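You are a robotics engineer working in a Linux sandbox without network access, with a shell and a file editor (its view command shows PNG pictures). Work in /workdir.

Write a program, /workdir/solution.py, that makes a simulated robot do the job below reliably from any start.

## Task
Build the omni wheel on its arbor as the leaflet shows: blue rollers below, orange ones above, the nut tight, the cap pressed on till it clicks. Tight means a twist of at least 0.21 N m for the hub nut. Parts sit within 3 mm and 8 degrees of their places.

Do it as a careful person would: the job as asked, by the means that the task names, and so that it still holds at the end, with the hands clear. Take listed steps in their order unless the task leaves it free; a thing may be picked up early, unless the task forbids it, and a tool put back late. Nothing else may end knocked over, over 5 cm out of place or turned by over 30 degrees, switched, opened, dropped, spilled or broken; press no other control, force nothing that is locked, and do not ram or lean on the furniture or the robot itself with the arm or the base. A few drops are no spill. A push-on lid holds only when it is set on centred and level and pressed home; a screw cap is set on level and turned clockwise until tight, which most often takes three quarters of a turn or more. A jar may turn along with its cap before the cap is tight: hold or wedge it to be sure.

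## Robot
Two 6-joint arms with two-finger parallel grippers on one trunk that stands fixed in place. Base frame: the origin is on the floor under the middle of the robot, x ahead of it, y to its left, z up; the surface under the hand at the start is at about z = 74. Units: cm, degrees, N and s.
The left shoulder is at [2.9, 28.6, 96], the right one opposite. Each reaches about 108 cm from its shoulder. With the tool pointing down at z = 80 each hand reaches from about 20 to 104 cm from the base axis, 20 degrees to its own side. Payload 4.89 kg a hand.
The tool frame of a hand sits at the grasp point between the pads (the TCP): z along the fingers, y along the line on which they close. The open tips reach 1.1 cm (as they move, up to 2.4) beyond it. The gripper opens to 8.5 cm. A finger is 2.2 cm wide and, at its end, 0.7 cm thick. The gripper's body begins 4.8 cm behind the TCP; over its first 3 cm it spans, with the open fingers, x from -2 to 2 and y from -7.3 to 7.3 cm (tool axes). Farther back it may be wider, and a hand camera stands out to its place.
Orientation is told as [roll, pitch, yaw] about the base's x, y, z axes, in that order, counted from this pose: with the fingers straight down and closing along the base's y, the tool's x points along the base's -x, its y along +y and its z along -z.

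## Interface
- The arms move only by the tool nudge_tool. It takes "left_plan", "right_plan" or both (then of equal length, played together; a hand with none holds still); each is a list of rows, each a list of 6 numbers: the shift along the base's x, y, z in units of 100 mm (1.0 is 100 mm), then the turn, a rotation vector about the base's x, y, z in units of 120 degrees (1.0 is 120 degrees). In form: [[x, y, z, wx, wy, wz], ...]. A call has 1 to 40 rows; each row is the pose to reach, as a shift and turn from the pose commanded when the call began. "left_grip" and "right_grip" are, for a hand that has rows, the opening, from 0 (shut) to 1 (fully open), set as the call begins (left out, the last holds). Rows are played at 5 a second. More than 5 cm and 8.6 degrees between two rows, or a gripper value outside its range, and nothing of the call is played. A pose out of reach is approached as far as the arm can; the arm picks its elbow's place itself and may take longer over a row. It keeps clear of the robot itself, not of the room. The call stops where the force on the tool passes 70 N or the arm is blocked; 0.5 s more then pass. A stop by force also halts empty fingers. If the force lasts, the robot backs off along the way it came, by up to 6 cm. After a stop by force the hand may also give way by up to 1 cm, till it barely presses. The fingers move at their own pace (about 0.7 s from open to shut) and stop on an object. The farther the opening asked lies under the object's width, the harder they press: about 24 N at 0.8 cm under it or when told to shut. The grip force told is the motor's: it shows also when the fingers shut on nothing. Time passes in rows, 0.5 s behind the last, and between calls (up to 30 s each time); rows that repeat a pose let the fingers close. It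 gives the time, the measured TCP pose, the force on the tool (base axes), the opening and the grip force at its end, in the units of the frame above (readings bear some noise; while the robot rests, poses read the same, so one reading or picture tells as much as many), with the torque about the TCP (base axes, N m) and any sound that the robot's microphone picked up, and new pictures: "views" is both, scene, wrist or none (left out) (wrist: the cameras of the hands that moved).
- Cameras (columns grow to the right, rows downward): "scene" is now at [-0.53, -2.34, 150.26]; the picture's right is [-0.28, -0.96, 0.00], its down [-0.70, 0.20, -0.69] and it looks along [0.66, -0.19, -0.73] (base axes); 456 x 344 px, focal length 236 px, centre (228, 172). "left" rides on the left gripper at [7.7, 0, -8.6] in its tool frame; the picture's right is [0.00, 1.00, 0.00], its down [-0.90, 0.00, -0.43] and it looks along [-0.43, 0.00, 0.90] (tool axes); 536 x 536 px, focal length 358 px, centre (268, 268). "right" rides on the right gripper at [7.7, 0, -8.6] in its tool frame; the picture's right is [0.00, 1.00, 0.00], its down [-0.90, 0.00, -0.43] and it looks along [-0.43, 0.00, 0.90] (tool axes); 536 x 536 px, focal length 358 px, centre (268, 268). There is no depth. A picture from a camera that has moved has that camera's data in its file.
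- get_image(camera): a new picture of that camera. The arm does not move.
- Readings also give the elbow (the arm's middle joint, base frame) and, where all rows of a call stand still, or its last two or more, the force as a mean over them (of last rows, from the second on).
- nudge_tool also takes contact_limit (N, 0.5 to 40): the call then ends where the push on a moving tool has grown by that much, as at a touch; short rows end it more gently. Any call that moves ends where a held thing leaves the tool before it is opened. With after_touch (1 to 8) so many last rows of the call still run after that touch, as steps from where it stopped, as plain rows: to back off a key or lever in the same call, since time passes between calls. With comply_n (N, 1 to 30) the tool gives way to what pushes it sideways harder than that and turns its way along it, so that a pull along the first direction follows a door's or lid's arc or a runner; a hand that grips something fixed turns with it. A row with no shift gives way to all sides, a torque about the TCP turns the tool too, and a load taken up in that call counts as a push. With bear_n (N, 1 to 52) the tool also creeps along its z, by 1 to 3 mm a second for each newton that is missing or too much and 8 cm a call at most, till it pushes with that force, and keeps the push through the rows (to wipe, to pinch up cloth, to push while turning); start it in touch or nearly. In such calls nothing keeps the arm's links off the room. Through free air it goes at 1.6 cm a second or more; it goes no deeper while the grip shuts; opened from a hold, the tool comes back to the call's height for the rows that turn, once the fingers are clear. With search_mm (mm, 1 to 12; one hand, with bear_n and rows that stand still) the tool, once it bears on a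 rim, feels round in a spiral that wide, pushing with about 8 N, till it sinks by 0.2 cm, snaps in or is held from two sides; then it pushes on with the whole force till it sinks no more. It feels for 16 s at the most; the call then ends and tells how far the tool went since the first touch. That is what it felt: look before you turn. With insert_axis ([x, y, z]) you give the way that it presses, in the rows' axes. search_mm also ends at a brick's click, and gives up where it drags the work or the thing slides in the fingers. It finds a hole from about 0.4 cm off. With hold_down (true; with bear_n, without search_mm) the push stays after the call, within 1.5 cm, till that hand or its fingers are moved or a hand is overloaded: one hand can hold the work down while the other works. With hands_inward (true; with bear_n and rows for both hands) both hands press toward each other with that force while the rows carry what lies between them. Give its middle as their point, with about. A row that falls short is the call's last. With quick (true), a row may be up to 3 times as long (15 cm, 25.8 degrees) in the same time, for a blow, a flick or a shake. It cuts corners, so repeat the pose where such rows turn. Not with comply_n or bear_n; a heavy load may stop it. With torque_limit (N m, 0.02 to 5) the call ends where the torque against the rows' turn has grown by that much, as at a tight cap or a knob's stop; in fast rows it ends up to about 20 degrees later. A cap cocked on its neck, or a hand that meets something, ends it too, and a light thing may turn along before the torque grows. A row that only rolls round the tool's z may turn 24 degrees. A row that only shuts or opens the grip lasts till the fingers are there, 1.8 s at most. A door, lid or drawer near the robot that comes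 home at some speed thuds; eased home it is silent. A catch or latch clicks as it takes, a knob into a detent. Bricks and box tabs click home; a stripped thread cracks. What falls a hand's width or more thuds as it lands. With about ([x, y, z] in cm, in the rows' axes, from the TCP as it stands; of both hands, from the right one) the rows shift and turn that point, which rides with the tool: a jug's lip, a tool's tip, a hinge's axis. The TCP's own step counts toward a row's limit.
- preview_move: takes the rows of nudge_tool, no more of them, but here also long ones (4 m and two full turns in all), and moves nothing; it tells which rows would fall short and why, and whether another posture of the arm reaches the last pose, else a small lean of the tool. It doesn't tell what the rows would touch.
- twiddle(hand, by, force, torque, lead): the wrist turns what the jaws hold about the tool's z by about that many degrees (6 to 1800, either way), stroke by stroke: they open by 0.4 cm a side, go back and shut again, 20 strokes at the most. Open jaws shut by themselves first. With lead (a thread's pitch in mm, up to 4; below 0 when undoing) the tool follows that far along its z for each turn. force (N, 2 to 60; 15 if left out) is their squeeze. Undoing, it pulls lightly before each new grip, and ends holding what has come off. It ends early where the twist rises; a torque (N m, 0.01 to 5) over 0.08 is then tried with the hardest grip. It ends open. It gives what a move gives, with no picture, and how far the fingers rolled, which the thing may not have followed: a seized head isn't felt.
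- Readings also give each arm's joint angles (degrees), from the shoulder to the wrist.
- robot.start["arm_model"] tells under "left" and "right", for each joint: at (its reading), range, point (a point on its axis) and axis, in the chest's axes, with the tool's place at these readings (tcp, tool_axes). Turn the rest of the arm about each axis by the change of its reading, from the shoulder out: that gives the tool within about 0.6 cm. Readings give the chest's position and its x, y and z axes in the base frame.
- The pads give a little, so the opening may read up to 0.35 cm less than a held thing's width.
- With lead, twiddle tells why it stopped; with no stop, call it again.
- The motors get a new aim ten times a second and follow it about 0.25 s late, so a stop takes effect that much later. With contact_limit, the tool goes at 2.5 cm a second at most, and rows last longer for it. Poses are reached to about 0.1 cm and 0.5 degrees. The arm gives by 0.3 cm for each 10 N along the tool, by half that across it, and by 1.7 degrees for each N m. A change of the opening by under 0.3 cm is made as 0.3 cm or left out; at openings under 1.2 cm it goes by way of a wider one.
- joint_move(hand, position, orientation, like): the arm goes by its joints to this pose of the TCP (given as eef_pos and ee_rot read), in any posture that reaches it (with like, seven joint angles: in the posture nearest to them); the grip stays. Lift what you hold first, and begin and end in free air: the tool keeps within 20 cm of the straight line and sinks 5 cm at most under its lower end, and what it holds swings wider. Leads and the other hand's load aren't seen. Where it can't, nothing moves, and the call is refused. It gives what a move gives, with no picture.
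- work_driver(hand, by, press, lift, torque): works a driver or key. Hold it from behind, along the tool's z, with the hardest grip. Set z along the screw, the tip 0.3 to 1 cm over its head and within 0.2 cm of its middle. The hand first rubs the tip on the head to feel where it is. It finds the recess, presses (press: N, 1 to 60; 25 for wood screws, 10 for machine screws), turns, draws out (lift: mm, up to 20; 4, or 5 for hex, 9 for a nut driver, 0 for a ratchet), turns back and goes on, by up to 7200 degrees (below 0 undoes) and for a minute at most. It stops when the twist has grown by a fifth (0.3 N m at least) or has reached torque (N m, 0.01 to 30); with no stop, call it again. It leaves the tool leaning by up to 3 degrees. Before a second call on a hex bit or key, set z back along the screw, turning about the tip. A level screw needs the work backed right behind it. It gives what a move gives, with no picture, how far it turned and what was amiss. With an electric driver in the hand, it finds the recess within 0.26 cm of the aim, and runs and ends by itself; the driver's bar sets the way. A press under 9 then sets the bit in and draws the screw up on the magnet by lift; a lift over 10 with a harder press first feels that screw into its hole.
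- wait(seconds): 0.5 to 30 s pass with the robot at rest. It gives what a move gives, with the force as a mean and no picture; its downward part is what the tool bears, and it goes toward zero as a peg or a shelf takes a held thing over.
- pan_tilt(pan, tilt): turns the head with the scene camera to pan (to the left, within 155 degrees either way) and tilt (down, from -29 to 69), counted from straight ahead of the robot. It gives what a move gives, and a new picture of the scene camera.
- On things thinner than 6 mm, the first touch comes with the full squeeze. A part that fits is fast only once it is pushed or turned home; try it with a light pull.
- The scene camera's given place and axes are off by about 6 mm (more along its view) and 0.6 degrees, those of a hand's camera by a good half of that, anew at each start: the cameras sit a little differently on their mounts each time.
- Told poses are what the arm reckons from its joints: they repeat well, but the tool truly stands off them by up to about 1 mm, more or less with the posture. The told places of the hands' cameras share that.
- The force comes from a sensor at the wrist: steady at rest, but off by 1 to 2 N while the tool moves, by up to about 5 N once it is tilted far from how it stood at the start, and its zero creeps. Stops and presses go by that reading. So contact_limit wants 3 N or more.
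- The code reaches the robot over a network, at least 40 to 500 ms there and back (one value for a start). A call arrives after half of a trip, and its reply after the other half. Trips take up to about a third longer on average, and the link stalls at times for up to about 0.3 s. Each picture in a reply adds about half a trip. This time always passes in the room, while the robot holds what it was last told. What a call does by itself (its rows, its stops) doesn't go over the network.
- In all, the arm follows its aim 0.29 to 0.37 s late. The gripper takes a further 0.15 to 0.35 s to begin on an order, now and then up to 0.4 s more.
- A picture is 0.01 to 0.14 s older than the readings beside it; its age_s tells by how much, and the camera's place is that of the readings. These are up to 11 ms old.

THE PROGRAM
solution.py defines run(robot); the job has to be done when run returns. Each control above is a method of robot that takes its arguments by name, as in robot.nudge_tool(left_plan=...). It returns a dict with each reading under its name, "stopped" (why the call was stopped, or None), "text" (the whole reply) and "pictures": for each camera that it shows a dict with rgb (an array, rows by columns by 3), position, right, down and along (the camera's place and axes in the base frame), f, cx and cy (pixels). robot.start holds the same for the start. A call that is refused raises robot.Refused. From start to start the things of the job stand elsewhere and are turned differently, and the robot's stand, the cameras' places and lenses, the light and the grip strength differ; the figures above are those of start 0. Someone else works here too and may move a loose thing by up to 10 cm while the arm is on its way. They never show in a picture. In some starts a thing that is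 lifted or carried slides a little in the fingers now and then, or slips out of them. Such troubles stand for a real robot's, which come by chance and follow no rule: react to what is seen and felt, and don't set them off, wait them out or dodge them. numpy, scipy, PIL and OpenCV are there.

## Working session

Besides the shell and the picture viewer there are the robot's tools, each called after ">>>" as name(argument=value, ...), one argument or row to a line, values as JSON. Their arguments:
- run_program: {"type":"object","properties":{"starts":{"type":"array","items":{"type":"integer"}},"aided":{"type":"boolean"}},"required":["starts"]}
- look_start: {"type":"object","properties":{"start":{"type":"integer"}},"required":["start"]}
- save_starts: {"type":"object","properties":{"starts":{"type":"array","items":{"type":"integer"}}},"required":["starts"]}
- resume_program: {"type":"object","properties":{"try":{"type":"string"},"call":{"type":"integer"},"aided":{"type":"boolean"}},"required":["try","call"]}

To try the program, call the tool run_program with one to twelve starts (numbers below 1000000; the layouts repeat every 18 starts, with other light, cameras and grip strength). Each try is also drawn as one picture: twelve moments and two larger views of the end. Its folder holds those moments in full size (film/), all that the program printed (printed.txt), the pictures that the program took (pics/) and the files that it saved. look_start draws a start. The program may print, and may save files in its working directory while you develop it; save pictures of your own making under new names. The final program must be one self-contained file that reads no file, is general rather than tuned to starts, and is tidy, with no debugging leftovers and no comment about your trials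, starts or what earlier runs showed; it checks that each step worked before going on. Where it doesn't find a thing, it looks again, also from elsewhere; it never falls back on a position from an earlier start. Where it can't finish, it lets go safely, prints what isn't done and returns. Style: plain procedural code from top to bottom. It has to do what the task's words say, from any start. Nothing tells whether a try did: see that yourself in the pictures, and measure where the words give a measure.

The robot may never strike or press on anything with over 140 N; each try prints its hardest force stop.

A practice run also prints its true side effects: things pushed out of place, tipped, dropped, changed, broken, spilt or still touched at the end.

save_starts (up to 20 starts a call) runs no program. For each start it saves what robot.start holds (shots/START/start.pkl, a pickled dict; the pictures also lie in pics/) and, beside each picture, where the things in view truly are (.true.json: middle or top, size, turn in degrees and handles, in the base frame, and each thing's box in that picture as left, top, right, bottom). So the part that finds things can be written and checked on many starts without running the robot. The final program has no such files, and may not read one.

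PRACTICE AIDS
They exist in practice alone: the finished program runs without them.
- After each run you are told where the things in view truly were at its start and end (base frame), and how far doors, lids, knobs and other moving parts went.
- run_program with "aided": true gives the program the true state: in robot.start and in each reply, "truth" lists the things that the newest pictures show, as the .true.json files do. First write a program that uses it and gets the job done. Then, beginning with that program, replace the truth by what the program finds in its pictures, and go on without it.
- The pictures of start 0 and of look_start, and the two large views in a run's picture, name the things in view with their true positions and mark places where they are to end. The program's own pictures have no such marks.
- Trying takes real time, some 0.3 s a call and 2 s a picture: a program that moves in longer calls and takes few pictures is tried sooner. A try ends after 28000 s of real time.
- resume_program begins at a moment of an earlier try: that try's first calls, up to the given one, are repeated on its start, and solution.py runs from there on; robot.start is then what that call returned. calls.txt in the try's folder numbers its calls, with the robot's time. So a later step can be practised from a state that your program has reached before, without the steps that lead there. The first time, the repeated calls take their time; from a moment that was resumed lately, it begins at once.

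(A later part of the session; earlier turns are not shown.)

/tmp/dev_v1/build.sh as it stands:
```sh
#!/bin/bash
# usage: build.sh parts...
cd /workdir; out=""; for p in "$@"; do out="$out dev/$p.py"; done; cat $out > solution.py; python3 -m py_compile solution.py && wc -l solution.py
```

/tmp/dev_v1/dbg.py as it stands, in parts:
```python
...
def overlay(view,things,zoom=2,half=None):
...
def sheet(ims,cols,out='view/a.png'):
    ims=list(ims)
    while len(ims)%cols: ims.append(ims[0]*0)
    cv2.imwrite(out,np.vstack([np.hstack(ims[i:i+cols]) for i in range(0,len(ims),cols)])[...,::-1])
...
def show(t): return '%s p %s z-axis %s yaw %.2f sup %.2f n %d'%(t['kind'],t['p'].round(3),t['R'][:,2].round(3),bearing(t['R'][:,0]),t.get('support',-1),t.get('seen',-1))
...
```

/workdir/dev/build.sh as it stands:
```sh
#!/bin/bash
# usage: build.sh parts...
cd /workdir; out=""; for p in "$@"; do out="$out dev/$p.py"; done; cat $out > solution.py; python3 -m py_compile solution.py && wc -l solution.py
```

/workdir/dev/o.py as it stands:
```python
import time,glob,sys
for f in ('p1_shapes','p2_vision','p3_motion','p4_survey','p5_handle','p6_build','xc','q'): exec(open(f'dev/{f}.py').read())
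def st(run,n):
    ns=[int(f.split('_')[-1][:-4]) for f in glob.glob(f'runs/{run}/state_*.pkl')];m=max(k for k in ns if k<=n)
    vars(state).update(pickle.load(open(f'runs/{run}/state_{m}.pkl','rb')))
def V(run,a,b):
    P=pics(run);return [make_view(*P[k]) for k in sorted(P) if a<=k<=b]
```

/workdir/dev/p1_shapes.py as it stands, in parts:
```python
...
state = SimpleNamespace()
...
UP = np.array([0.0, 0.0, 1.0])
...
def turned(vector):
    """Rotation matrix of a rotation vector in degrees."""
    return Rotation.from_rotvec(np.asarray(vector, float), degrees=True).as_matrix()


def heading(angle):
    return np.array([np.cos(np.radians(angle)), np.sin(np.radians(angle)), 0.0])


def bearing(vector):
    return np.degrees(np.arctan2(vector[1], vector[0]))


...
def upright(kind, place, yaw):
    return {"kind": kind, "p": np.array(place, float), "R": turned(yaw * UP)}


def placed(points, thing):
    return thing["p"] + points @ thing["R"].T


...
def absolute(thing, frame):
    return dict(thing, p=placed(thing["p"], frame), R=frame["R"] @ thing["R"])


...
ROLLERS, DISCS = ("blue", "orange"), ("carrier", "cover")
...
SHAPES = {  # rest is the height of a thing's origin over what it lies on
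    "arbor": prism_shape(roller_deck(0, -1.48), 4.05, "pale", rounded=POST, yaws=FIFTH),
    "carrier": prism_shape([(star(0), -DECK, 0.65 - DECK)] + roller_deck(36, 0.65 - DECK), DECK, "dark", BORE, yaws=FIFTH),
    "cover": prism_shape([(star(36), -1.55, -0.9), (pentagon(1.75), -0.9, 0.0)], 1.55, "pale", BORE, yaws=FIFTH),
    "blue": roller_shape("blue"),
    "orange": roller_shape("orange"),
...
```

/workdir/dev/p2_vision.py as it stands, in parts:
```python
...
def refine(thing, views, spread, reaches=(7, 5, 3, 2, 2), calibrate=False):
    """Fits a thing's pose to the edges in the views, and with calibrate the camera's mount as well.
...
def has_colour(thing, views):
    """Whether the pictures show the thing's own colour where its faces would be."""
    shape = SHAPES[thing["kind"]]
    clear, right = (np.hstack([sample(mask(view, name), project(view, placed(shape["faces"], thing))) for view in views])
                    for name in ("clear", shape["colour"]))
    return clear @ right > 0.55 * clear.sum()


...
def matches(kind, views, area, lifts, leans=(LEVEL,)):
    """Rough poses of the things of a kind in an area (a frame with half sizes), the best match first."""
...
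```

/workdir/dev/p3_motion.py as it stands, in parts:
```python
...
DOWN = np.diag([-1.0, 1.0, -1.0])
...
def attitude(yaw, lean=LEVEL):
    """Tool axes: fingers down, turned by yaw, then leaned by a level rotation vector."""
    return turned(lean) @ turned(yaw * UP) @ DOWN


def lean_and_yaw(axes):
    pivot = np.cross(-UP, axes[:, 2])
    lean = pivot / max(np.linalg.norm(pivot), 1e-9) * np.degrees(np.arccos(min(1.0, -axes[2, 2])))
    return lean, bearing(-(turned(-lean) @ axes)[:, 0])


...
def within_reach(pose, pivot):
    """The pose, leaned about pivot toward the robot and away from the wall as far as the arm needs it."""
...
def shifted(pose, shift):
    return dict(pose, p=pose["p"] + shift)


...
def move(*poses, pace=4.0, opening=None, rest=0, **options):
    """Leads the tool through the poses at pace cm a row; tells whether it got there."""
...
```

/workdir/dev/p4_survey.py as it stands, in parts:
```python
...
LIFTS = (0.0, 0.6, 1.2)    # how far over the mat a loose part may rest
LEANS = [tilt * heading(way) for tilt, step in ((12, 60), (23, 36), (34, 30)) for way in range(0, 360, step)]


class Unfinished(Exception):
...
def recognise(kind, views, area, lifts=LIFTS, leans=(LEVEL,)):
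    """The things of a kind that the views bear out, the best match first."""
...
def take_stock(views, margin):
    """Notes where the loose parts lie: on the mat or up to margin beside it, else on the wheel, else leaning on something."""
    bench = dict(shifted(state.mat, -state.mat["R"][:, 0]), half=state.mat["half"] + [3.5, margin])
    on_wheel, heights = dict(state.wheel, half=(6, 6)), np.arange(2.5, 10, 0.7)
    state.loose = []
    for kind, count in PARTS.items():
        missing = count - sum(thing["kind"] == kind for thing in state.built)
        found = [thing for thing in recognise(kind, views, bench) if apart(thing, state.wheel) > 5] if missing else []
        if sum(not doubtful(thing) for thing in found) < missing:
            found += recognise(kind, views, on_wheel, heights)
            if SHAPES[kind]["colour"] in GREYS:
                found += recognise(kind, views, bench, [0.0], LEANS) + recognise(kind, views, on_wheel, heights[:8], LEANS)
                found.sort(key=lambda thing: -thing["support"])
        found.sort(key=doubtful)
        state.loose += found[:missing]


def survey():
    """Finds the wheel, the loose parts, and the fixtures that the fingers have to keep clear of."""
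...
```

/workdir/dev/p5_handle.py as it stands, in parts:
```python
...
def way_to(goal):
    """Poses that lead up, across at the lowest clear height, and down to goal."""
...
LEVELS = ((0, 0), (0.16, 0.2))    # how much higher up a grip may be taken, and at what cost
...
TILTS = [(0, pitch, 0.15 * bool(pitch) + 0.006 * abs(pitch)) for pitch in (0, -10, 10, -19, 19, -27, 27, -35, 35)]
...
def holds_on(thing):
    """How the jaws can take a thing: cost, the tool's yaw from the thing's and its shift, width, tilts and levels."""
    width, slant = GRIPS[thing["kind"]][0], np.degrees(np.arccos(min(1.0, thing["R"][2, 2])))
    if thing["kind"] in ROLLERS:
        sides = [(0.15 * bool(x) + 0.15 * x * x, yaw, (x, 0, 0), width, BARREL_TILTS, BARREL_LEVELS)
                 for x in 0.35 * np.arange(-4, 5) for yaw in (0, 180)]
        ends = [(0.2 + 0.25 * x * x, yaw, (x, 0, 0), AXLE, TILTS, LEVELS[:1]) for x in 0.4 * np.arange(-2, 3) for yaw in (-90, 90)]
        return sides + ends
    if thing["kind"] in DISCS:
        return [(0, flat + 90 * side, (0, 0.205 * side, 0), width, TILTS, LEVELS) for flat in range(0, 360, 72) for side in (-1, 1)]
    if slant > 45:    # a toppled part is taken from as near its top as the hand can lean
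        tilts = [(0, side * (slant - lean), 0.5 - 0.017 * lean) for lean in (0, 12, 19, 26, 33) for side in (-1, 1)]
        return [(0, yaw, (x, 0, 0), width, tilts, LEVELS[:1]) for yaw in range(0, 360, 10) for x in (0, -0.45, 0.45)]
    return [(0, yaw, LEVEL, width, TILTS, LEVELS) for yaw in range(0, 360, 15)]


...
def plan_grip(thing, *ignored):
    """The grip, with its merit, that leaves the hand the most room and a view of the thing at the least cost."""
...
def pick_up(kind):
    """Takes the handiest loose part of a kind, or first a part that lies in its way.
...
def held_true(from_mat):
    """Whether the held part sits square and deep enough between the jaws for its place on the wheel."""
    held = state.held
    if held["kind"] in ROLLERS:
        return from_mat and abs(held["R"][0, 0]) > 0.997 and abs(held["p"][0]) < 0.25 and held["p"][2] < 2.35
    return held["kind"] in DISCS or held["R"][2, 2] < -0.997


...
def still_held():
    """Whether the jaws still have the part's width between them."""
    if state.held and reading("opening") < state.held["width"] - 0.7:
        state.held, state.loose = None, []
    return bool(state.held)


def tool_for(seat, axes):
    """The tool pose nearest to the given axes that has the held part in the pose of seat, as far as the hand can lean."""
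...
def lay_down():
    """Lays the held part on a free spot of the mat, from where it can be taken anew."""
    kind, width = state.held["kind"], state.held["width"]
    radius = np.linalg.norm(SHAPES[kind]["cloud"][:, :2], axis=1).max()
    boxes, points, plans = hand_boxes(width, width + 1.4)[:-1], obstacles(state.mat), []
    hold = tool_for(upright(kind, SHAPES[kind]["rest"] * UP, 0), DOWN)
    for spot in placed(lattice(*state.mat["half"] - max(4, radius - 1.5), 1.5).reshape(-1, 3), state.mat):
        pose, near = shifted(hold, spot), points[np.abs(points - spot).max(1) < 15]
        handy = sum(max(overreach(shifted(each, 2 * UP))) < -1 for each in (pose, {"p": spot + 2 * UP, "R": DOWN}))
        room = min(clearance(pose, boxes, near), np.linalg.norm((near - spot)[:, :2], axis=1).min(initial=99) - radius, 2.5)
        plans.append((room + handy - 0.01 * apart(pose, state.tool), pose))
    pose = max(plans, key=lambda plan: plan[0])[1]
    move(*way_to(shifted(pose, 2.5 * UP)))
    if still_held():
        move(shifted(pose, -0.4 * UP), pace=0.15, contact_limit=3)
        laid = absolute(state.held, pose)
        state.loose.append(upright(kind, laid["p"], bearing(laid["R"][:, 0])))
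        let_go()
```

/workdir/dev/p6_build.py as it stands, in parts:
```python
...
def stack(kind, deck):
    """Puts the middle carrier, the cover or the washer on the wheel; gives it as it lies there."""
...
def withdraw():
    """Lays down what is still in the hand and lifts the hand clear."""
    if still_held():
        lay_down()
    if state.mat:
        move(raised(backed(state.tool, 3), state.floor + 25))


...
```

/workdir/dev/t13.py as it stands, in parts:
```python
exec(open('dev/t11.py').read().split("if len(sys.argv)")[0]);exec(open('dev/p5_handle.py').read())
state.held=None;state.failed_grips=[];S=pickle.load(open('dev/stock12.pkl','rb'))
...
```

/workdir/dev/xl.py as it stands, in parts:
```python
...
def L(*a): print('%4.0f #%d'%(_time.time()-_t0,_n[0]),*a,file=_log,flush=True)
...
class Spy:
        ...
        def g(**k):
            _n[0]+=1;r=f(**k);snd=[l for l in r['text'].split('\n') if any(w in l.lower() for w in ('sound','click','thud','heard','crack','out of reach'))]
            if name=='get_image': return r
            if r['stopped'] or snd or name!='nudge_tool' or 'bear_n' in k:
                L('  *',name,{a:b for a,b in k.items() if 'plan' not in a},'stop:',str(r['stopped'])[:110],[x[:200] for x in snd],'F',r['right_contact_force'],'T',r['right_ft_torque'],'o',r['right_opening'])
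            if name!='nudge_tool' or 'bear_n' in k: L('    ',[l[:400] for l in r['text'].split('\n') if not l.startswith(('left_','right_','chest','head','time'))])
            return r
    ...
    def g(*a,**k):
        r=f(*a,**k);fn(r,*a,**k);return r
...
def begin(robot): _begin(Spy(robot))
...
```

>>> resume_program(
  try="019_start39",
  call=304,
)

```text
start 39: the program ran to its end; ended at 1021 s after 64 calls; force stops 0; side effects: none; picture: runs/020_start39/film.png
truly, at the start (base frame, cm): middle carrier middle [82.6, 3.4, 75.2], turned -72.0 degrees; wheel cover middle [83.1, -46.8, 75.0], turned 13.0 degrees; blue roller middle [61.4, -27.3, 75.2], turned 32.0 degrees; blue roller middle [61.9, -9.7, 75.2], turned -53.0 degrees; blue roller middle [78.6, -11.5, 75.2], turned -5.0 degrees; blue roller middle [80.8, -35.9, 75.2], turned 128.0 degrees; blue roller middle [62.4, -0.7, 75.2], turned -168.0 degrees; orange roller middle [65.0, -44.5, 75.2], turned 107.0 degrees; orange roller middle [61.1, -37.8, 75.2], turned 3.0 degrees; orange roller middle [72.5, -40.3, 75.4], turned 26.0 degrees; orange roller middle [58.0, -49.5, 75.2], turned 175.0 degrees; orange roller middle [64.8, -50.7, 75.2], turned 134.0 degrees; hub washer middle [61.0, -17.5, 75.5], turned -90.0 degrees; hub nut middle [89.9, -29.1, 74.7], turned 166.0 degrees; hub cap middle [86.3, -36.5, 74.9], turned 47.0 degrees; blade fuse middle [73.5, 20.0, 75.9], turned -90.0 degrees
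truly, at the end (base frame, cm): middle carrier middle [80.5, -24.5, 79.3], turned -89.0 degrees; wheel cover middle [80.5, -24.6, 81.1], turned -17.0 degrees; blue roller middle [76.0, -24.6, 77.8], turned -88.0 degrees; blue roller middle [84.2, -27.1, 77.8], turned 55.0 degrees; blue roller middle [84.1, -21.8, 77.8], turned -53.0 degrees; blue roller middle [79.2, -28.8, 77.8], turned 164.0 degrees; blue roller middle [79.0, -20.3, 77.8], turned -160.0 degrees; orange roller middle [82.0, -28.7, 79.9], turned -161.0 degrees; orange roller middle [81.8, -20.2, 79.9], turned -16.0 degrees; orange roller middle [85.0, -24.4, 79.9], turned -88.0 degrees; orange roller middle [76.8, -22.0, 79.9], turned -125.0 degrees; orange roller middle [77.0, -27.2, 79.9], turned 127.0 degrees; hub washer middle [80.5, -24.5, 82.0], turned -89.0 degrees; hub nut middle [80.5, -24.5, 82.7], turned 129.0 degrees; hub cap middle [80.5, -24.5, 84.1], turned 51.0 degrees; lower carrier middle [80.6, -24.5, 80.1], turned -88.0 degrees
done
```

```bash
cd /workdir; grep -v -e follow -e fit2 -e "'fingers" runs/020_start39/log.txt | cut -c1-220; grep -o "rolled: [0-9.]*', 'strokes: [0-9]*" runs/020_start39/log.txt | tr '\n' ' '; tail -62 runs/020_start39/calls.txt | head -45 | tr '\n' ';'
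```

```text
 903 #304 take nut [ 89.86 -29.06  75.19] ax [0.008 0.001 1.   ] yaw -0.0 s0.91 n426 | [ 89.88 -29.06  76.76] yaw 15 lean [-0.  0.] o4.4 m0.49 c0.01
 926 #312 grasp True [ 89.93 -29.04  76.8 ] yaw 15 lean [-0.  0.] o4.4 m0.49 c0.01 open 3.0 held nut [ 0.02 -0.01  1.59] ax [-0.001 -0.004 -1.   ] yaw -165.1 s0.93 n70
 933 #314   outline [-0.1  0.3]
 933 #314 carry cover [ 80.52 -24.48  81.92] ax [0.    0.001 1.   ] yaw 36.2 s0.84 n340 d [ 0.013 -0.007  0.003] -0.04
 943 #316   * nudge_tool {'contact_limit': 3} stop: stopped in row 14 (right hand): the force on the tool changed by as much as was asked; the commanded pose now  [] F [0.0, 1.1, 0.9] T [-0.1, 0.0, 0.01] o 3.0
 943 #316   height 0.87 lat [-0.04 -0.  ]
1006 #317   * twiddle {'hand': 'right', 'by': 300, 'force': 15, 'torque': 0.3, 'lead': 1.5} stop: None [] F [-0.1, 0.5, 0.3] T [-0.07, -0.01, -0.01] o 4.48
1104 #320   * twiddle {'hand': 'right', 'by': 300, 'force': 15, 'torque': 0.3, 'lead': 1.5} stop: None [] F [0.0, 0.6, 0.5] T [-0.08, 0.0, -0.01] o 4.44
1183 #323   * twiddle {'hand': 'right', 'by': 300, 'force': 15, 'torque': 0.3, 'lead': 1.5} stop: None [] F [0.0, 0.7, 0.1] T [-0.1, 0.01, 0.0] o 4.48
1257 #326   * twiddle {'hand': 'right', 'by': 300, 'force': 15, 'torque': 0.3, 'lead': 1.5} stop: None [] F [0.0, 0.6, 0.3] T [-0.08, 0.01, 0.0] o 4.48
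1332 #329   * twiddle {'hand': 'right', 'by': 300, 'force': 15, 'torque': 0.3, 'lead': 1.5} stop: None [] F [-0.4, 0.3, -0.1] T [-0.04, -0.06, 0.01] o 4.48
1418 #332   * twiddle {'hand': 'right', 'by': 300, 'force': 15, 'torque': 0.3, 'lead': 1.5} stop: None [] F [-0.5, 0.6, 0.1] T [-0.09, -0.06, 0.0] o 4.48
1495 #335   * twiddle {'hand': 'right', 'by': 300, 'force': 15, 'torque': 0.3, 'lead': 1.5} stop: None [] F [-0.1, 0.9, 0.9] T [-0.12, -0.01, 0.01] o 4.48
1554 #338   * twiddle {'hand': 'right', 'by': 300, 'force': 15, 'torque': 0.3, 'lead': 1.5} stop: the twist at the wrist rose to the torque asked for [] F [-0.8, 0.2, -0.1] T [-0.03, -0.09, -0.01] o 4.44
1570 #346 SEATED nut [ 80.53 -24.5   83.16] ax [0.01  0.001 1.   ] yaw 36.2 s0.77 n254 [-0.01 -0.03 -0.06]
1570 #346 dump
1570 #346 take cap [ 86.26 -36.49  74.83] ax [-0.015 -0.005  1.   ] yaw -0.0 s0.74 n96 | [ 86.23 -36.5   76.92] yaw -0 lean [ 0. -1.] o3.2 m0.50 c0.00
1592 #354 grasp True [ 86.31 -36.52  76.99] yaw 0 lean [-0. -0.] o3.2 m0.50 c0.00 open 1.81 held cap [-0.1   0.03  2.11] ax [ 0.004 -0.002 -1.   ] yaw 179.8 s0.68 n40
1599 #356   outline [-0.  -0.1]
1599 #356 carry cover [ 80.55 -24.48  81.92] ax [0.    0.001 1.   ] yaw 37.5 s0.82 n340 d [ 0.049 -0.011  0.003] 1.26
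1609 #358   * nudge_tool {'contact_limit': 3} stop: stopped in row 11 (right hand): the force on the tool changed by as much as was asked; the commanded pose now  [] F [0.4, 0.5, 1.3] T [-0.07, 0.02, 0.02] o 1.81
1609 #358   height 0.06 lat [0.01 0.01]
1621 #359   * nudge_tool {'bear_n': 35} stop: None ['heard: snap'] F [-4.8, 1.5, 34.0] T [-0.12, 0.19, 0.0] o 1.76
1621 #359      ["right joints allow a turn about the tool's z of: [170.0, -170.0]", 'heard: snap']
1645 #367 SEATED cap [ 80.54 -24.5   84.05] ax [-0.024  0.023  0.999] yaw 37.6 s0.84 n132 [-0.02 -0.   -0.  ]
rolled: 300.0', 'strokes: 3 rolled: 300.0', 'strokes: 3 rolled: 300.0', 'strokes: 4 rolled: 300.0', 'strokes: 3 rolled: 300.0', 'strokes: 3 rolled: 300.0', 'strokes: 4 rolled: 300.0', 'strokes: 3 rolled: 79.0', 'strokes: 3 307 708.4 s nudge_tool;308 708.6 s get_image;309 709.9 s nudge_tool;310 713.2 s nudge_tool;311 715.7 s nudge_tool;312 715.9 s get_image;313 718.8 s nudge_tool;314 719.0 s get_image;315 720.9 s nudge_tool;316 724.4 s nudge_tool;317 744.8 s twiddle;318 746.4 s nudge_tool;319 747.7 s nudge_tool;320 776.4 s twiddle;321 777.9 s nudge_tool;322 779.0 s nudge_tool;323 809.6 s twiddle;324 811.1 s nudge_tool;325 812.3 s nudge_tool;326 832.6 s twiddle;327 834.1 s nudge_tool;328 835.3 s nudge_tool;329 864.3 s twiddle;330 865.8 s nudge_tool;331 866.9 s nudge_tool;332 897.8 s twiddle;333 899.4 s nudge_tool;334 900.5 s nudge_tool;335 921.3 s twiddle;336 922.9 s nudge_tool;337 924.0 s nudge_tool;338 949.0 s twiddle;339 951.1 s nudge_tool;340 953.2 s nudge_tool;341 957.5 s nudge_tool;342 957.8 s get_image;343 962.5 s nudge_tool;344 962.7 s get_image;345 967.4 s nudge_tool;346 967.6 s get_image;347 974.1 s nudge_tool;348 974.4 s get_image;349 979.4 s nudge_tool;350 979.6 s get_image;351 981.0 s nudge_tool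;
```

```bash
cd /workdir; cat > dev/t24.py <<'EOF'
exec(open('dev/o.py').read());cv2.setNumThreads(1)
run='019_start28';st(run,310);state.missed=[]
STEEP=[tilt*heading(way) for tilt in (45,56,67,78) for way in range(0,360,15)]
for a,b in ((316,327),(329,340)):
    views=V(run,a,b);t0=time.time()
    M=matches('cover',views,dict(state.wheel,half=(10,10)),[0.0],STEEP);print(len(views),'t',time.time()-t0)
    ims=[]
    for t in M[:4]:
        r=refine(t,views,[.7,.7,.7,6,6,5],(12,9,6,4,3,2));print(show(t));print('   ',show(r),has_colour(r,views))
    if M:
        r=refine(M[0],views,[.7,.7,.7,6,6,5],(12,9,6,4,3,2))
        sheet([overlay(v,[r],2,90) for v in views],3)
EOF
python3 dev/t24.py
```

```text
6 t 59.03613805770874
cover p [84.412 -7.618 79.548] x [ 0.652  0.243 -0.718] z [0.333 0.759 0.559] yaw 20.4 sup -1.00 n -1 sc 0.21
    cover p [84.488 -7.571 79.405] x [ 0.669  0.23  -0.707] z [0.324 0.766 0.556] yaw 18.9 sup 0.88 n 1279 sc 0.21 True
6 t 58.996729135513306
cover p [84.412 -7.618 79.548] x [ 0.652  0.243 -0.718] z [0.333 0.759 0.559] yaw 20.4 sup -1.00 n -1 sc 0.17
    cover p [84.533 -7.583 79.36 ] x [ 0.669  0.23  -0.707] z [0.325 0.765 0.556] yaw 18.9 sup 0.87 n 1344 sc 0.17 True
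cover p [ 91.568 -17.003  79.776] x [ 0.257  0.928 -0.269] z [ 0.91  -0.138  0.391] yaw 74.5 sup -1.00 n -1 sc 0.15
    cover p [ 91.926 -16.116  79.542] x [ 0.17   0.971 -0.166] z [ 0.911 -0.09   0.403] yaw 80.1 sup 0.42 n 477 sc 0.15 True
cover p [ 90.656 -11.715  79.776] x [0.016 0.954 0.3  ] z [ 0.91  -0.138  0.391] yaw 89.0 sup -1.00 n -1 sc 0.12
    cover p [ 91.752 -10.705  78.567] x [-0.091  0.901  0.424] z [ 0.909 -0.099  0.406] yaw 95.8 sup 0.36 n 525 sc 0.12 True
```

```bash
cd /workdir; python3 - <<'EOF'
def sub(f,a,b):
    s=open(f).read();assert s.count(a)==1,(f,a,s.count(a));open(f,'w').write(s.replace(a,b))
f='dev/p4_survey.py'
sub(f,'''LEANS = [tilt * heading(way) for tilt, step in ((12, 60), (23, 36), (34, 30)) for way in range(0, 360, step)]
''','''LEANS = [tilt * heading(way) for tilt, step in ((12, 60), (23, 36), (34, 30)) for way in range(0, 360, step)]
STEEP_LEANS = [tilt * heading(way) for tilt in (45, 56, 67, 78) for way in range(0, 360, 18)]
''')
sub(f,'''                found.sort(key=lambda thing: -thing["support"])
''','''                if kind in DISCS:
                    found += recognise(kind, views, dict(state.wheel, half=(10, 10)), [0.0], STEEP_LEANS)
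                found.sort(key=lambda thing: -thing["support"])
''')
f='dev/p5_handle.py'
sub(f,'''        return [(0, flat + 90 * side, (0, 0.205 * side, 0), width, TILTS, LEVELS) for flat in range(0, 360, 72) for side in (-1, 1)]
''','''        ways = list(product(range(0, 360, 72), (-1, 1)))
        hub = [(0, way + 90 * side, (0, 0.205 * side, 0), width, TILTS, LEVELS) for way, side in ways]
        first, plate = 36 * (thing["kind"] == "carrier"), SHAPES[thing["kind"]]["rest"] - 0.325
        rim = [(0.1, first + way - 90 * side, (0, plate * side, -4.6) @ turned([0, pitch, 0]), 0.85, [(90 * side, pitch, cost)], LEVELS[:1])
               for way, side in ways for _, pitch, cost in TILTS]
        return hub + rim
''')
sub(f,'''    return held["kind"] in DISCS or held["R"][2, 2] < -0.997
''','''    return held["R"][2, 2] < (-0.75 if held["kind"] in DISCS else -0.997)
''')
sub(f,'''    hold = tool_for(upright(kind, SHAPES[kind]["rest"] * UP, 0), DOWN)
''','''    hold = tool_for(upright(kind, SHAPES[kind]["rest"] * UP, 0), DOWN)
    lift = max(0, -placed(SHAPES[kind]["cloud"], absolute(state.held, hold))[:, 2].min())
''')
sub(f,'''shifted(hold, spot), points''','''shifted(hold, spot + lift * UP), points''')
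sub(f,'''        state.loose.append(upright(kind, laid["p"], bearing(laid["R"][:, 0])))
''','''        state.loose = state.loose + [upright(kind, laid["p"], bearing(laid["R"][:, 0]))] if lift < 1 else []
''')
EOF
cat > dev/x8.py <<'EOF'

def run(robot):
    begin(robot);robot=state.robot;rng=np.random.default_rng(int(abs(robot.start['right_eef_pos'][1])*100))
    survey()
    def get(kind):
        for i in range(6):
            ok=pick_up(kind);L('PICK',kind,i,ok)
            if ok: return True
            if still_held(): lay_down()
        return False
    def truth(kind):
        L('TRUTH',[(u['name'],u['centre'],u.get('tilt'),u.get('yaw')) for u in robot.r.get_image(camera='right').get('truth',[]) if kind in u['name']])
    stack('carrier',state.wheel);kind='cover'
    try:
        get(kind)
        for i in range(6):
            lay=state.wheel['p']*[1,1,0]+state.floor*UP+heading(rng.uniform(0,360))*rng.uniform(4.5,8)
            hi=within_reach({'p':lay+UP*14.5,'R':attitude(lean_and_yaw(state.tool['R'])[1])},lay+UP*14)
            move(*way_to(hi));d=heading(rng.uniform(0,360))*0.1
            move(shifted(hi,d),shifted(hi,2*d),shifted(hi,3*d),opening=8.5,pace=2);state.held=None;state.loose=[]
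            L('DROPPED',kind,(lay-state.wheel['p']).round(1));move(shifted(state.tool,8*UP),rest=5);truth(kind)
            if not get(kind): L('GAVE UP',kind);break
            L('RECOVERED',kind)
    except Unfinished as e: L('UNFINISHED',e)
    withdraw()
EOF
cat > dev/t25.py <<'EOF'
exec(open('dev/o.py').read());cv2.setNumThreads(1)
exec(open('dev/xl.py').read().split('class Spy')[0].split("_pf=open('Q.pkl','wb')")[1])
run='019_start28';st(run,310);state.missed=[];state.held=None
t={'kind':'cover','p':np.array([84.488,-7.571,79.405]),'R':np.array([[.669,.23,-.707],np.cross([.324,.766,.556],[.669,.23,-.707]),[.324,.766,.556]]).T}
t['R']=Rotation.from_matrix(t['R']).as_matrix();state.loose=[x for x in state.loose if x['kind']!='cover']
for a in range(0,360,30):
  row=[]
  for y in (0,18,36,54):
    Z=turned(a*UP);u=dict(t,p=state.wheel['p']+Z@(t['p']-state.wheel['p']),R=Z@t['R']@turned(y*UP));g=plan_grip(u)
    row.append('w%.1f m%.2f l%.0f'%(g['width'],g['merit'],np.linalg.norm(lean_and_yaw(g['R'])[0])) if 'p' in g else 'none')
  print(a,row)
EOF
python3 dev/t25.py
```

```text
0 ['w0.8 m-1.11 l34', 'w0.8 m-0.31 l36', 'w0.8 m-1.38 l36', 'w0.8 m-1.11 l36']
30 ['w3.9 m-0.43 l38', 'w3.9 m-0.43 l37', 'w3.9 m-0.43 l38', 'w3.9 m-0.43 l37']
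60 ['w3.9 m-0.42 l38', 'w3.9 m-0.41 l37', 'w3.9 m-0.42 l38', 'w3.9 m-0.41 l37']
90 ['w3.9 m-0.41 l38', 'w0.8 m-0.38 l34', 'w0.8 m-0.39 l36', 'w3.9 m-0.40 l37']
120 ['w3.9 m-0.40 l38', 'w3.9 m-0.40 l37', 'w3.9 m-0.40 l38', 'w3.9 m-0.40 l37']
150 ['w3.9 m-0.40 l38', 'w0.8 m-0.23 l36', 'w3.9 m-0.40 l38', 'w3.9 m-0.41 l37']
180 ['w3.9 m-0.41 l38', 'w3.9 m-0.42 l37', 'w3.9 m-0.41 l38', 'w3.9 m-0.42 l37']
210 ['w3.9 m-0.43 l38', 'w0.8 m-0.37 l34', 'w3.9 m-0.43 l38', 'w3.9 m-0.43 l37']
240 ['w0.8 m-1.12 l34', 'w0.8 m-0.25 l36', 'w3.9 m-0.42 l38', 'w3.9 m-0.41 l37']
270 ['w0.8 m-1.13 l34', 'w0.8 m-1.34 l36', 'w3.9 m-1.36 l26', 'w0.8 m-1.12 l36']
300 ['w0.8 m-1.13 l34', 'w0.8 m-0.24 l36', 'w0.8 m-0.44 l36', 'w0.8 m-1.14 l36']
330 ['w0.8 m-1.12 l34', 'w0.8 m-1.33 l36', 'w0.8 m-1.39 l36', 'w0.8 m-1.12 l36']
```

```bash
cd /workdir; dev/build.sh p1_shapes p2_vision p3_motion p4_survey p5_handle p6_build xc xl x8
```

```text
1312 solution.py
```

>>> run_program(
  starts=[0,1,4,7,8,9],
  aided=true,
)

```text
start 0: the program ran to its end; ended at 586 s after 227 calls; force stops 0; side effects: none; picture: runs/021_start0/film.png
truly, at the start (base frame, cm): middle carrier middle [81.4, -0.4, 75.2], turned 121.0 degrees; wheel cover middle [83.0, -37.3, 75.0], turned -131.0 degrees; blue roller middle [62.7, -12.7, 75.2], turned 166.0 degrees; blue roller middle [89.7, -16.1, 75.2], turned -9.0 degrees; blue roller middle [69.0, -1.0, 75.9], turned 0.0 degrees; blue roller middle [62.0, 7.4, 75.2], turned -153.0 degrees; blue roller middle [86.7, -26.5, 75.2], turned -12.0 degrees; orange roller middle [61.1, 1.5, 75.2], turned -115.0 degrees; orange roller middle [59.1, -33.4, 75.2], turned 90.0 degrees; orange roller middle [70.8, -13.4, 75.2], turned 4.0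 degrees; orange roller middle [61.8, -40.0, 75.2], turned -112.0 degrees; orange roller middle [69.7, -17.3, 75.7], turned 177.0 degrees; hub washer middle [61.0, -7.5, 75.5], turned -90.0 degrees; hub nut middle [57.3, -9.3, 74.7], turned 85.0 degrees; hub cap middle [61.1, -18.0, 74.9], turned 113.0 degrees; network module middle [66.5, 36.5, 75.8], turned -90.0 degrees
truly, at the end (base frame, cm): middle carrier middle [80.5, -14.5, 79.3], turned 126.0 degrees; wheel cover middle [73.6, -6.6, 76.1], turned -160.0 degrees; blue roller middle [62.7, -12.7, 75.2], turned 166.0 degrees; blue roller middle [89.7, -16.1, 75.2], turned -9.0 degrees; blue roller middle [69.0, -1.0, 75.9], turned 0.0 degrees; blue roller middle [62.0, 7.4, 75.2], turned -153.0 degrees; blue roller middle [86.7, -26.5, 75.2], turned -12.0 degrees; orange roller middle [61.1, 1.5, 75.2], turned -115.0 degrees; orange roller middle [70.8, -13.4, 75.2], turned 4.0 degrees; orange roller middle [69.7, -17.3, 75.7], turned 177.0 degrees; hub washer middle [61.0, -7.5, 75.5], turned -90.0 degrees; hub nut middle [57.3, -9.3, 74.7], turned 85.0 degrees; hub cap middle [61.1, -18.0, 74.9], turned 113.0 degrees; lower carrier middle [80.6, -14.5, 80.1], turned -90.0 degrees; cooling fan middle [63.5, 53.5, 77.0], turned -90.0 degrees; network module middle [66.5, 36.5, 75.8], turned -90.0 degrees

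start 1: the program ran to its end; ended at 509 s after 252 calls; force stops 0; side effects: none; picture: runs/021_start1/film.png
truly, at the start (base frame, cm): middle carrier middle [83.1, -9.5, 75.2], turned -32.0 degrees; wheel cover middle [85.2, -49.7, 75.0], turned 179.0 degrees; blue roller middle [79.6, 1.8, 75.2], turned 34.0 degrees; blue roller middle [58.7, -10.3, 75.2], turned 97.0 degrees; blue roller middle [89.0, -34.7, 75.2], turned 138.0 degrees; blue roller middle [78.9, -34.9, 75.2], turned -172.0 degrees; blue roller middle [66.8, -53.1, 75.2], turned 137.0 degrees; orange roller middle [61.7, -23.8, 75.2], turned 146.0 degrees; orange roller middle [61.2, -33.2, 75.2], turned 111.0 degrees; orange roller middle [68.6, -28.3, 75.7], turned 144.0 degrees; orange roller middle [62.1, -47.1, 75.2], turned -37.0 degrees; orange roller middle [60.4, -41.6, 75.2], turned -2.0 degrees; hub washer middle [61.0, -17.5, 75.5], turned -90.0 degrees; hub cap middle [76.2, -41.4, 74.9], turned -105.0 degrees; blade fuse middle [73.5, 20.0, 75.9], turned -90.0 degrees; network module middle [66.5, 26.5, 75.8], turned -90.0 degrees
truly, at the end (base frame, cm): middle carrier middle [80.5, -24.4, 79.3], turned -18.0 degrees; wheel cover middle [76.6, -39.4, 75.6], turned -176.0 degrees; blue roller middle [79.6, 1.8, 75.2], turned 34.0 degrees; blue roller middle [58.7, -10.3, 75.2], turned 97.0 degrees; blue roller middle [89.0, -34.7, 75.2], turned 138.0 degrees; blue roller middle [78.9, -35.7, 75.2], turned -175.0 degrees; blue roller middle [66.8, -53.1, 75.2], turned 137.0 degrees; orange roller middle [61.7, -23.8, 75.2], turned 146.0 degrees; orange roller middle [68.6, -28.3, 75.7], turned 144.0 degrees; hub washer middle [61.0, -17.5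, 75.5], turned -90.0 degrees; hub nut middle [89.1, -22.1, 74.7], turned -7.0 degrees; lower carrier middle [80.6, -24.5, 80.1], turned -90.0 degrees; cooling fan middle [63.5, 43.5, 77.0], turned -90.0 degrees; network module middle [66.5, 26.5, 75.8], turned -90.0 degrees; processor module middle [73.0, 26.5, 75.8], turned -90.0 degrees; stepper driver middle [66.5, 60.5, 76.1], turned -90.0 degrees

start 4: the program ran to its end; ended at 422 s after 227 calls; force stops 0; side effects: none; picture: runs/021_start4/film.png
truly, at the start (base frame, cm): middle carrier middle [88.8, 14.3, 75.2], turned 159.0 degrees; wheel cover middle [79.7, -43.1, 75.0], turned 89.0 degrees; blue roller middle [61.2, -16.5, 75.2], turned 92.0 degrees; blue roller middle [71.3, 13.8, 75.2], turned -26.0 degrees; blue roller middle [60.7, -2.0, 75.2], turned 178.0 degrees; blue roller middle [87.4, 4.0, 75.2], turned -171.0 degrees; blue roller middle [61.1, 3.3, 75.2], turned -174.0 degrees; orange roller middle [82.8, -1.7, 75.2], turned 53.0 degrees; orange roller middle [60.9, -33.0, 75.2], turned 15.0 degrees; orange roller middle [90.3, -19.0, 75.2], turned -143.0 degrees; orange roller middle [69.8, -14.9, 75.2], turned 160.0 degrees; orange roller middle [87.8, -31.7, 75.2], turned 146.0 degrees; hub washer middle [61.0, -7.5, 75.5], turned -90.0 degrees; hub nut middle [80.1, -26.0, 74.7], turned 19.0 degrees; hub cap middle [77.8, -4.1, 74.9], turned -48.0 degrees; network module middle [66.5, 36.5, 75.8], turned -90.0 degrees
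truly, at the end (base frame, cm): middle carrier middle [80.6, -14.5, 79.3], turned 126.0 degrees; wheel cover middle [68.2, -12.6, 76.0], turned -10.0 degrees; blue roller middle [61.2, -16.5, 75.2], turned 92.0 degrees; blue roller middle [71.3, 13.8, 75.2], turned -26.0 degrees; blue roller middle [60.7, -2.0, 75.2], turned 178.0 degrees; blue roller middle [87.4, 4.0, 75.2], turned -171.0 degrees; blue roller middle [61.1, 3.3, 75.2], turned -174.0 degrees; orange roller middle [82.8, -1.7, 75.2], turned 53.0 degrees; orange roller middle [60.9, -33.0, 75.2], turned 15.0 degrees; orange roller middle [90.3, -19.0, 75.2], turned -143.0 degrees; orange roller middle [69.2, -16.1, 75.2], turned -171.0 degrees; hub washer middle [61.0, -7.5, 75.5], turned -90.0 degrees; hub nut middle [80.1, -26.0, 74.7], turned 19.0 degrees; hub cap middle [77.8, -4.1, 74.9], turned -48.0 degrees; lower carrier middle [80.6, -14.5, 80.1], turned -90.0 degrees; network module middle [66.5, 36.5, 75.8], turned -90.0 degrees

start 7: the program ran to its end; ended at 952 s after 308 calls; force stops 0; side effects: none; picture: runs/021_start7/film.png
truly, at the start (base frame, cm): middle carrier middle [77.5, 7.0, 75.2], turned 126.0 degrees; wheel cover middle [79.0, -39.3, 75.0], turned 14.0 degrees; blue roller middle [55.3, -20.4, 75.2], turned 38.0 degrees; blue roller middle [57.6, 11.6, 75.2], turned 157.0 degrees; blue roller middle [85.0, -18.7, 75.2], turned -3.0 degrees; blue roller middle [70.7, -4.1, 75.2], turned 170.0 degrees; blue roller middle [64.2, 13.8, 75.2], turned 68.0 degrees; orange roller middle [82.6, -26.5, 75.2], turned 142.0 degrees; orange roller middle [58.7, 3.3, 75.2], turned 106.0 degrees; orange roller middle [55.9, -35.2, 75.2], turned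 9.0 degrees; orange roller middle [67.9, -30.5, 75.3], turned -20.0 degrees; orange roller middle [54.2, -28.5, 75.2], turned 178.0 degrees; hub washer middle [56.0, -7.5, 75.5], turned -90.0 degrees; hub nut middle [59.1, -2.8, 74.7], turned -130.0 degrees; hub cap middle [83.1, -4.7, 74.9], turned 33.0 degrees; lower carrier middle [75.6, -14.5, 80.1], turned -90.0 degrees
truly, at the end (base frame, cm): middle carrier middle [75.5, -14.5, 79.3], turned 126.0 degrees; wheel cover middle [81.7, -15.5, 79.3], turned -50.0 degrees; blue roller middle [57.6, 11.6, 75.2], turned 157.0 degrees; blue roller middle [84.7, -21.9, 75.2], turned -7.0 degrees; blue roller middle [70.7, -4.1, 75.2], turned 170.0 degrees; blue roller middle [64.2, 13.8, 75.2], turned 68.0 degrees; orange roller middle [82.6, -26.5, 75.2], turned 142.0 degrees; orange roller middle [58.7, 3.3, 75.2], turned 106.0 degrees; hub washer middle [56.0, -7.5, 75.5], turned -90.0 degrees; hub nut middle [59.1, -2.8, 74.7], turned -130.0 degrees; hub cap middle [83.1, -4.7, 74.9], turned 33.0 degrees; lower carrier middle [75.6, -14.5, 80.1], turned -90.0 degrees; network module middle [61.5, 36.5, 75.8], turned -90.0 degrees; cooling fan middle [58.5, 53.5, 77.0], turned -90.0 degrees; processor module middle [68.0, 36.5, 75.8], turned -90.0 degrees; blade fuse middle [68.5, 30.0, 75.9], turned -90.0 degrees

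start 8: the program ran to its end; ended at 455 s after 252 calls; force stops 0; side effects: none; picture: runs/021_start8/film.png
truly, at the start (base frame, cm): middle carrier middle [81.2, 2.3, 75.2], turned -17.0 degrees; wheel cover middle [84.0, -42.9, 75.0], turned -117.0 degrees; blue roller middle [57.6, -21.3, 75.2], turned 97.0 degrees; blue roller middle [58.3, 0.4, 75.2], turned 44.0 degrees; blue roller middle [89.7, -30.3, 75.2], turned 81.0 degrees; blue roller middle [70.3, -18.5, 75.2], turned 173.0 degrees; orange roller middle [70.4, -12.8, 75.7], turned -153.0 degrees; orange roller middle [63.7, -23.3, 75.2], turned -27.0 degrees; orange roller middle [73.6, -42.0, 75.2], turned 73.0 degrees; orange roller middle [54.9, -31.0, 75.0], turned 104.0 degrees; orange roller middle [60.9, -40.3, 75.2], turned 159.0 degrees; hub washer middle [61.0, -12.5, 75.5], turned -90.0 degrees; hub nut middle [89.3, -23.5, 74.7], turned -79.0 degrees; hub cap middle [84.2, -30.0, 74.9], turned -144.0 degrees; blade fuse middle [73.5, 25.0, 75.9], turned -90.0 degrees; network module middle [66.5, 31.5, 75.8], turned -90.0 degrees
truly, at the end (base frame, cm): middle carrier middle [80.4, -19.4, 79.3], turned -18.0 degrees; wheel cover middle [74.8, -35.1, 75.3], turned 81.0 degrees; blue roller middle [83.7, -1.8, 75.2], turned -19.0 degrees; blue roller middle [57.6, -21.3, 75.2], turned 97.0 degrees; blue roller middle [58.3, 0.4, 75.2], turned 44.0 degrees; blue roller middle [89.7, -30.3, 75.2], turned 81.0 degrees; blue roller middle [70.3, -18.5, 75.2], turned 173.0 degrees; orange roller middle [70.4, -12.8, 75.7], turned -153.0 degrees; orange roller middle [63.7, -23.3, 75.2], turned -27.0 degrees; orange roller middle [73.4, -41.9, 75.2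], turned 73.0 degrees; orange roller middle [60.9, -40.3, 75.2], turned 159.0 degrees; hub washer middle [61.0, -12.5, 75.5], turned -90.0 degrees; hub nut middle [89.3, -23.5, 74.7], turned -79.0 degrees; hub cap middle [84.2, -30.0, 74.9], turned -144.0 degrees; lower carrier middle [80.6, -19.4, 80.1], turned -90.0 degrees; cooling fan middle [63.5, 48.5, 77.0], turned -90.0 degrees

start 9: the program ran to its end; ended at 1315 s after 498 calls; force stops 0; side effects: none; picture: runs/021_start9/film.png
truly, at the start (base frame, cm): middle carrier middle [71.8, 2.6, 75.2], turned -117.0 degrees; wheel cover middle [71.1, -35.6, 75.0], turned -74.0 degrees; blue roller middle [63.8, 13.7, 75.2], turned 130.0 degrees; blue roller middle [51.9, 13.7, 75.2], turned 49.0 degrees; blue roller middle [57.0, -7.8, 75.7], turned 1.0 degrees; blue roller middle [52.2, -38.4, 75.2], turned 169.0 degrees; blue roller middle [50.8, -0.9, 75.2], turned -122.0 degrees; orange roller middle [51.0, -14.1, 75.2], turned 85.0 degrees; orange roller middle [55.1, -21.2, 75.4], turned -174.0 degrees; orange roller middle [49.3, -32.9, 75.2], turned -162.0 degrees; orange roller middle [58.0, -16.2, 75.4], turned 96.0 degrees; orange roller middle [64.5, -16.6, 75.2], turned 96.0 degrees; hub washer middle [51.0, -7.5, 75.5], turned -90.0 degrees; hub nut middle [49.2, 6.6, 74.7], turned 142.0 degrees; hub cap middle [72.6, -25.2, 74.9], turned 26.0 degrees; blade fuse middle [63.5, 30.0, 75.9], turned -90.0 degrees
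truly, at the end (base frame, cm): middle carrier middle [70.4, -14.5, 79.3], turned -90.0 degrees; wheel cover middle [57.5, -10.3, 76.7], turned 7.0 degrees; blue roller middle [63.8, 13.7, 75.2], turned 130.0 degrees; blue roller middle [51.9, 13.7, 75.2], turned 49.0 degrees; blue roller middle [56.9, -7.2, 75.7], turned 2.0 degrees; blue roller middle [50.8, -0.9, 75.2], turned -122.0 degrees; orange roller middle [51.0, -14.1, 75.2], turned 85.0 degrees; orange roller middle [55.1, -21.2, 75.4], turned -174.0 degrees; orange roller middle [49.3, -32.9, 75.2], turned -162.0 degrees; orange roller middle [56.7, -16.4, 75.5], turned 136.0 degrees; orange roller middle [64.5, -16.6, 75.2], turned 96.0 degrees; hub washer middle [51.0, -7.5, 75.5], turned -90.0 degrees; hub nut middle [49.2, 6.6, 74.7], turned 142.0 degrees; hub cap middle [72.6, -25.2, 74.9], turned 26.0 degrees; lower carrier middle [70.6, -14.5, 80.1], turned -90.0 degrees; network module middle [56.5, 36.5, 75.8], turned -90.0 degrees
```

```bash
cd /workdir; for s in 0 1 4 7 8 9; do echo == $s; grep -E "PICK|DROPPED|TRUTH|GAVE|UNFINISHED|grasp |UNCONF|left the" runs/021_start$s/log.txt | sed -n '/DROPPED/,$p' | sed -e "s/TRUTH \[('wheel cover',/T/" -e 's/grasp \(True\|False\) \[[^]]*\]/g\1/' -e 's/held cover \[[^]]*\]//' -e 's/PICK cover/P/' -e 's/DROPPED cover/\nD/' -e 's/^ *[0-9]* #[0-9]* *//' -e 's/  */ /g' -e 's/ yaw [-0-9.]* s0.*//' -e 's/\* nudge.*left the tool.*/LEFT/' | tr '\n' ' ' | sed 's/ D /\nD /g' | cut -c1-420; echo; done
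```

```text
== 0

D [-3.2 5.1 -4. ] T [79.3, -4.1, 75.3], 4, -85.0)] gTrue yaw -50 lean [-3. 1.] o5.3 m0.22 c0.02 open 3.92 ax [ 0. -0.002 -1. ] P 0 True 
D [-3.4 5.2 -4. ] T [73.6, -6.6, 76.1], 158, -160.0)] gFalse yaw -54 lean [ 3. 22.] o5.3 m0.22 c0.02 open 5.36 held None P 0 False gFalse yaw 90 lean [ 3. 22.] o5.3 m0.20 c0.04 open 5.32 held None P 1 False gFalse yaw -18 lean [ 3. 22.] o4.7 m-0.00 c0.10 open 4.76 held None P 2 False gFalse yaw -54 lean [ 3. 22.] o5.3 m-0.03 c0.02 open 5.28 held None P 3 False gFalse yaw 90 lean [ 3. 22.] o5.3 m-0.05 c0.04 open 5.36 

== 1

D [ 5.7 -0.4 -4. ] T [84.0, -29.9, 79.4], 72, -147.0)] gTrue yaw 32 lean [-16. -8.] o2.2 m-0.01 c0.11 open 0.64 ax [ 0.001 -1. -0.005] yaw 179.9 s1.00 n106 P 0 False gTrue yaw -10 lean [-0. -0.] o5.3 m0.24 c0.00 open 3.92 ax [-0.002 -0.004 -1. ] P 1 True 
D [-1.7 -4.9 -4. ] T [76.6, -39.4, 75.6], 170, -176.0)] gFalse yaw 4 lean [ 0. -10.] o5.3 m0.24 c0.00 open 5.28 held None P 0 False gFalse yaw -32 lean [ 0. -10.] o5.3 m0.23 c0.01 open 5.32 held None P 1 False gFalse yaw 40 lean [ 0. -10.] o5.3 m0.22 c0.02 open 5.37 held None P 2 False gFalse yaw -68 lean [ 0. -10.] o5.3 m0.21 c0.03 open 5.32 held None P 3 False gFalse yaw 76 lean [ 0. -10.] o5.3 m0.21 c0.03 open 5.3

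== 4

D [-6.9 -0.1 -4. ] T [71.4, -17.1, 78.4], 35, 101.0)] gTrue yaw -10 lean [ 16. -31.] o5.3 m0.23 c0.01 open 3.92 ax [ 0.003 -0.003 -1. ] P 0 True LEFT 
D [-2.1 4.3 -4. ] T [68.2, -12.6, 76.0], 179, -10.0)] gFalse yaw -10 lean [-1. 0.] o5.3 m0.24 c0.00 open 5.36 held None P 0 False gFalse yaw 26 lean [-1. 0.] o5.3 m0.23 c0.01 open 5.28 held None P 1 False gFalse yaw -46 lean [-0. -0.] o5.3 m0.22 c0.02 open 5.28 held None P 2 False gFalse yaw 62 lean [-1. -0.] o5.3 m0.22 c0.02 open 5.36 held None P 3 False gFalse yaw -82 lean [-0. -0.] o5.3 m0.21 c0.03 open 5.36 held 

== 7

D [-5.4 -3.7 -4. ] T [67.1, -20.1, 77.7], 29, 10.0)] gTrue yaw 13 lean [27. -8.] o5.3 m0.24 c0.00 open 3.92 ax [-0.001 -0.001 -1. ] P 0 True 
D [ 4.6 -2.3 -4. ] T [81.7, -15.5, 79.3], 73, -49.0)] gFalse yaw -85 lean [ 21. -27.] o2.2 m-0.24 c0.34 open 2.28 held None P 0 False gFalse yaw 88 lean [ -9. -28.] o2.2 m-0.03 c0.13 open 2.28 held None P 1 False gFalse yaw -84 lean [ 24. -26.] o2.2 m-0.28 c0.13 open 2.28 held None P 2 False UNCONFIRMED cover [ 81.83 -15.04 81.32] ax [ 0.976 -0.06 0.21 ] P 3 False UNCONFIRMED cover [ 82.44 -13.77 79.37] ax [ 0.969 -0

== 8

D [-2.9 6.2 -4. ] T [77.2, -12.3, 78.5], 50, -131.0)] gTrue yaw -50 lean [-31. -8.] o5.3 m-0.41 c0.48 open 3.93 ax [ 0.328 -0.003 -0.945] P 0 True 
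D [ 4.8 -1.6 -4. ] T [88.0, -22.8, 78.5], 46, -117.0)] gTrue yaw -12 lean [17. 14.] o5.3 m-1.32 c0.32 open 3.93 ax [-0.454 0. -0.891] P 0 True 
D [-1.7 -5.2 -4. ] T [74.8, -35.1, 75.3], 170, 81.0)] gFalse yaw 9 lean [4. 9.] o5.3 m0.24 c0.00 open 5.35 held None P 0 False gFalse yaw -27 lean [4. 9.] o5.3 m0.23 c0.01 open 5.35 held None P 1 False gFalse yaw 45 lean [4. 9.] o5.3 m0.22 c0.02 open 5.27 held None P 2 False gFalse yaw -63 lean [4. 9.] o5.3 m0.21 c0.03 open 5.35 held None P 3 False gFalse yaw 81 lean [4. 9.] o5.3 m0.21 c0.03 open 5.31 held None P 4 F

== 9

D [ 6.2 -4.4 -4. ] T [76.1, -18.6, 79.1], 56, -96.0)] gTrue yaw 49 lean [-34. -15.] o2.2 m-0.23 c0.33 open 0.64 ax [-0.002 -1. 0.001] P 0 False gTrue yaw -17 lean [-0. -0.] o5.3 m0.23 c0.01 open 3.92 ax [-0.002 -0.003 -1. ] P 1 True 
D [ 3. -3.8 -4. ] T [74.1, -23.5, 78.0], 35, -125.0)] gTrue yaw -11 lean [34. 8.] o5.3 m0.24 c0.00 open 3.92 ax [-0.002 0.001 -1. ] P 0 True 
D [-5.8 0.9 -4. ] T [63.9, -14.4, 79.3], 76, -114.0)] gTrue yaw 77 lean [-0. 15.] o2.2 m-0.03 c0.13 open 0.64 ax [-0.002 1. 0.005] P 0 False gTrue yaw 9 lean [ 0. -0.] o5.3 m0.24 c0.00 open 3.92 ax [-0.004 -0.003 -1. ] P 1 True 
D [ 7. -3.5 -4. ] T [77.0, -17.3, 79.1], 56, 138.0)] gFalse yaw -82 lean [ 18. -30.] o2.2 m-0.30 c0.40 open 2.28 held None P 0 False gFalse yaw -81 lean [ 22. -28.] o2.2 m-0.24 c0.34 open 2.28 held None P 1 False gFalse yaw -81 lean [ 24. -28.] o2.2 m-0.54 c0.39 open 2.28 held None P 2 False gFalse yaw -86 lean [ 4. -29.] o2.2 m-0.39 c0.49 open 2.28 held None P 3 False gTrue yaw 5 lean [16. 18.] o5.3 m-0.15 c0.21 ope
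D [-3.3 4. -4. ] T [57.5, -10.3, 76.7], 165, 7.0)] gFalse yaw 6 lean [10. 11.] o5.3 m0.24 c0.00 open 5.28 held None P 0 False gFalse yaw -30 lean [10. 11.] o5.3 m0.23 c0.01 open 5.36 held None P 1 False gFalse yaw 42 lean [10. 11.] o5.3 m0.22 c0.02 open 5.36 held None P 2 False gFalse yaw -66 lean [10. 11.] o5.3 m0.21 c0.03 open 5.28 held None P 3 False gFalse yaw 78 lean [10. 11.] o5.3 m0.21 c0.03 open 5.28 held Non
```

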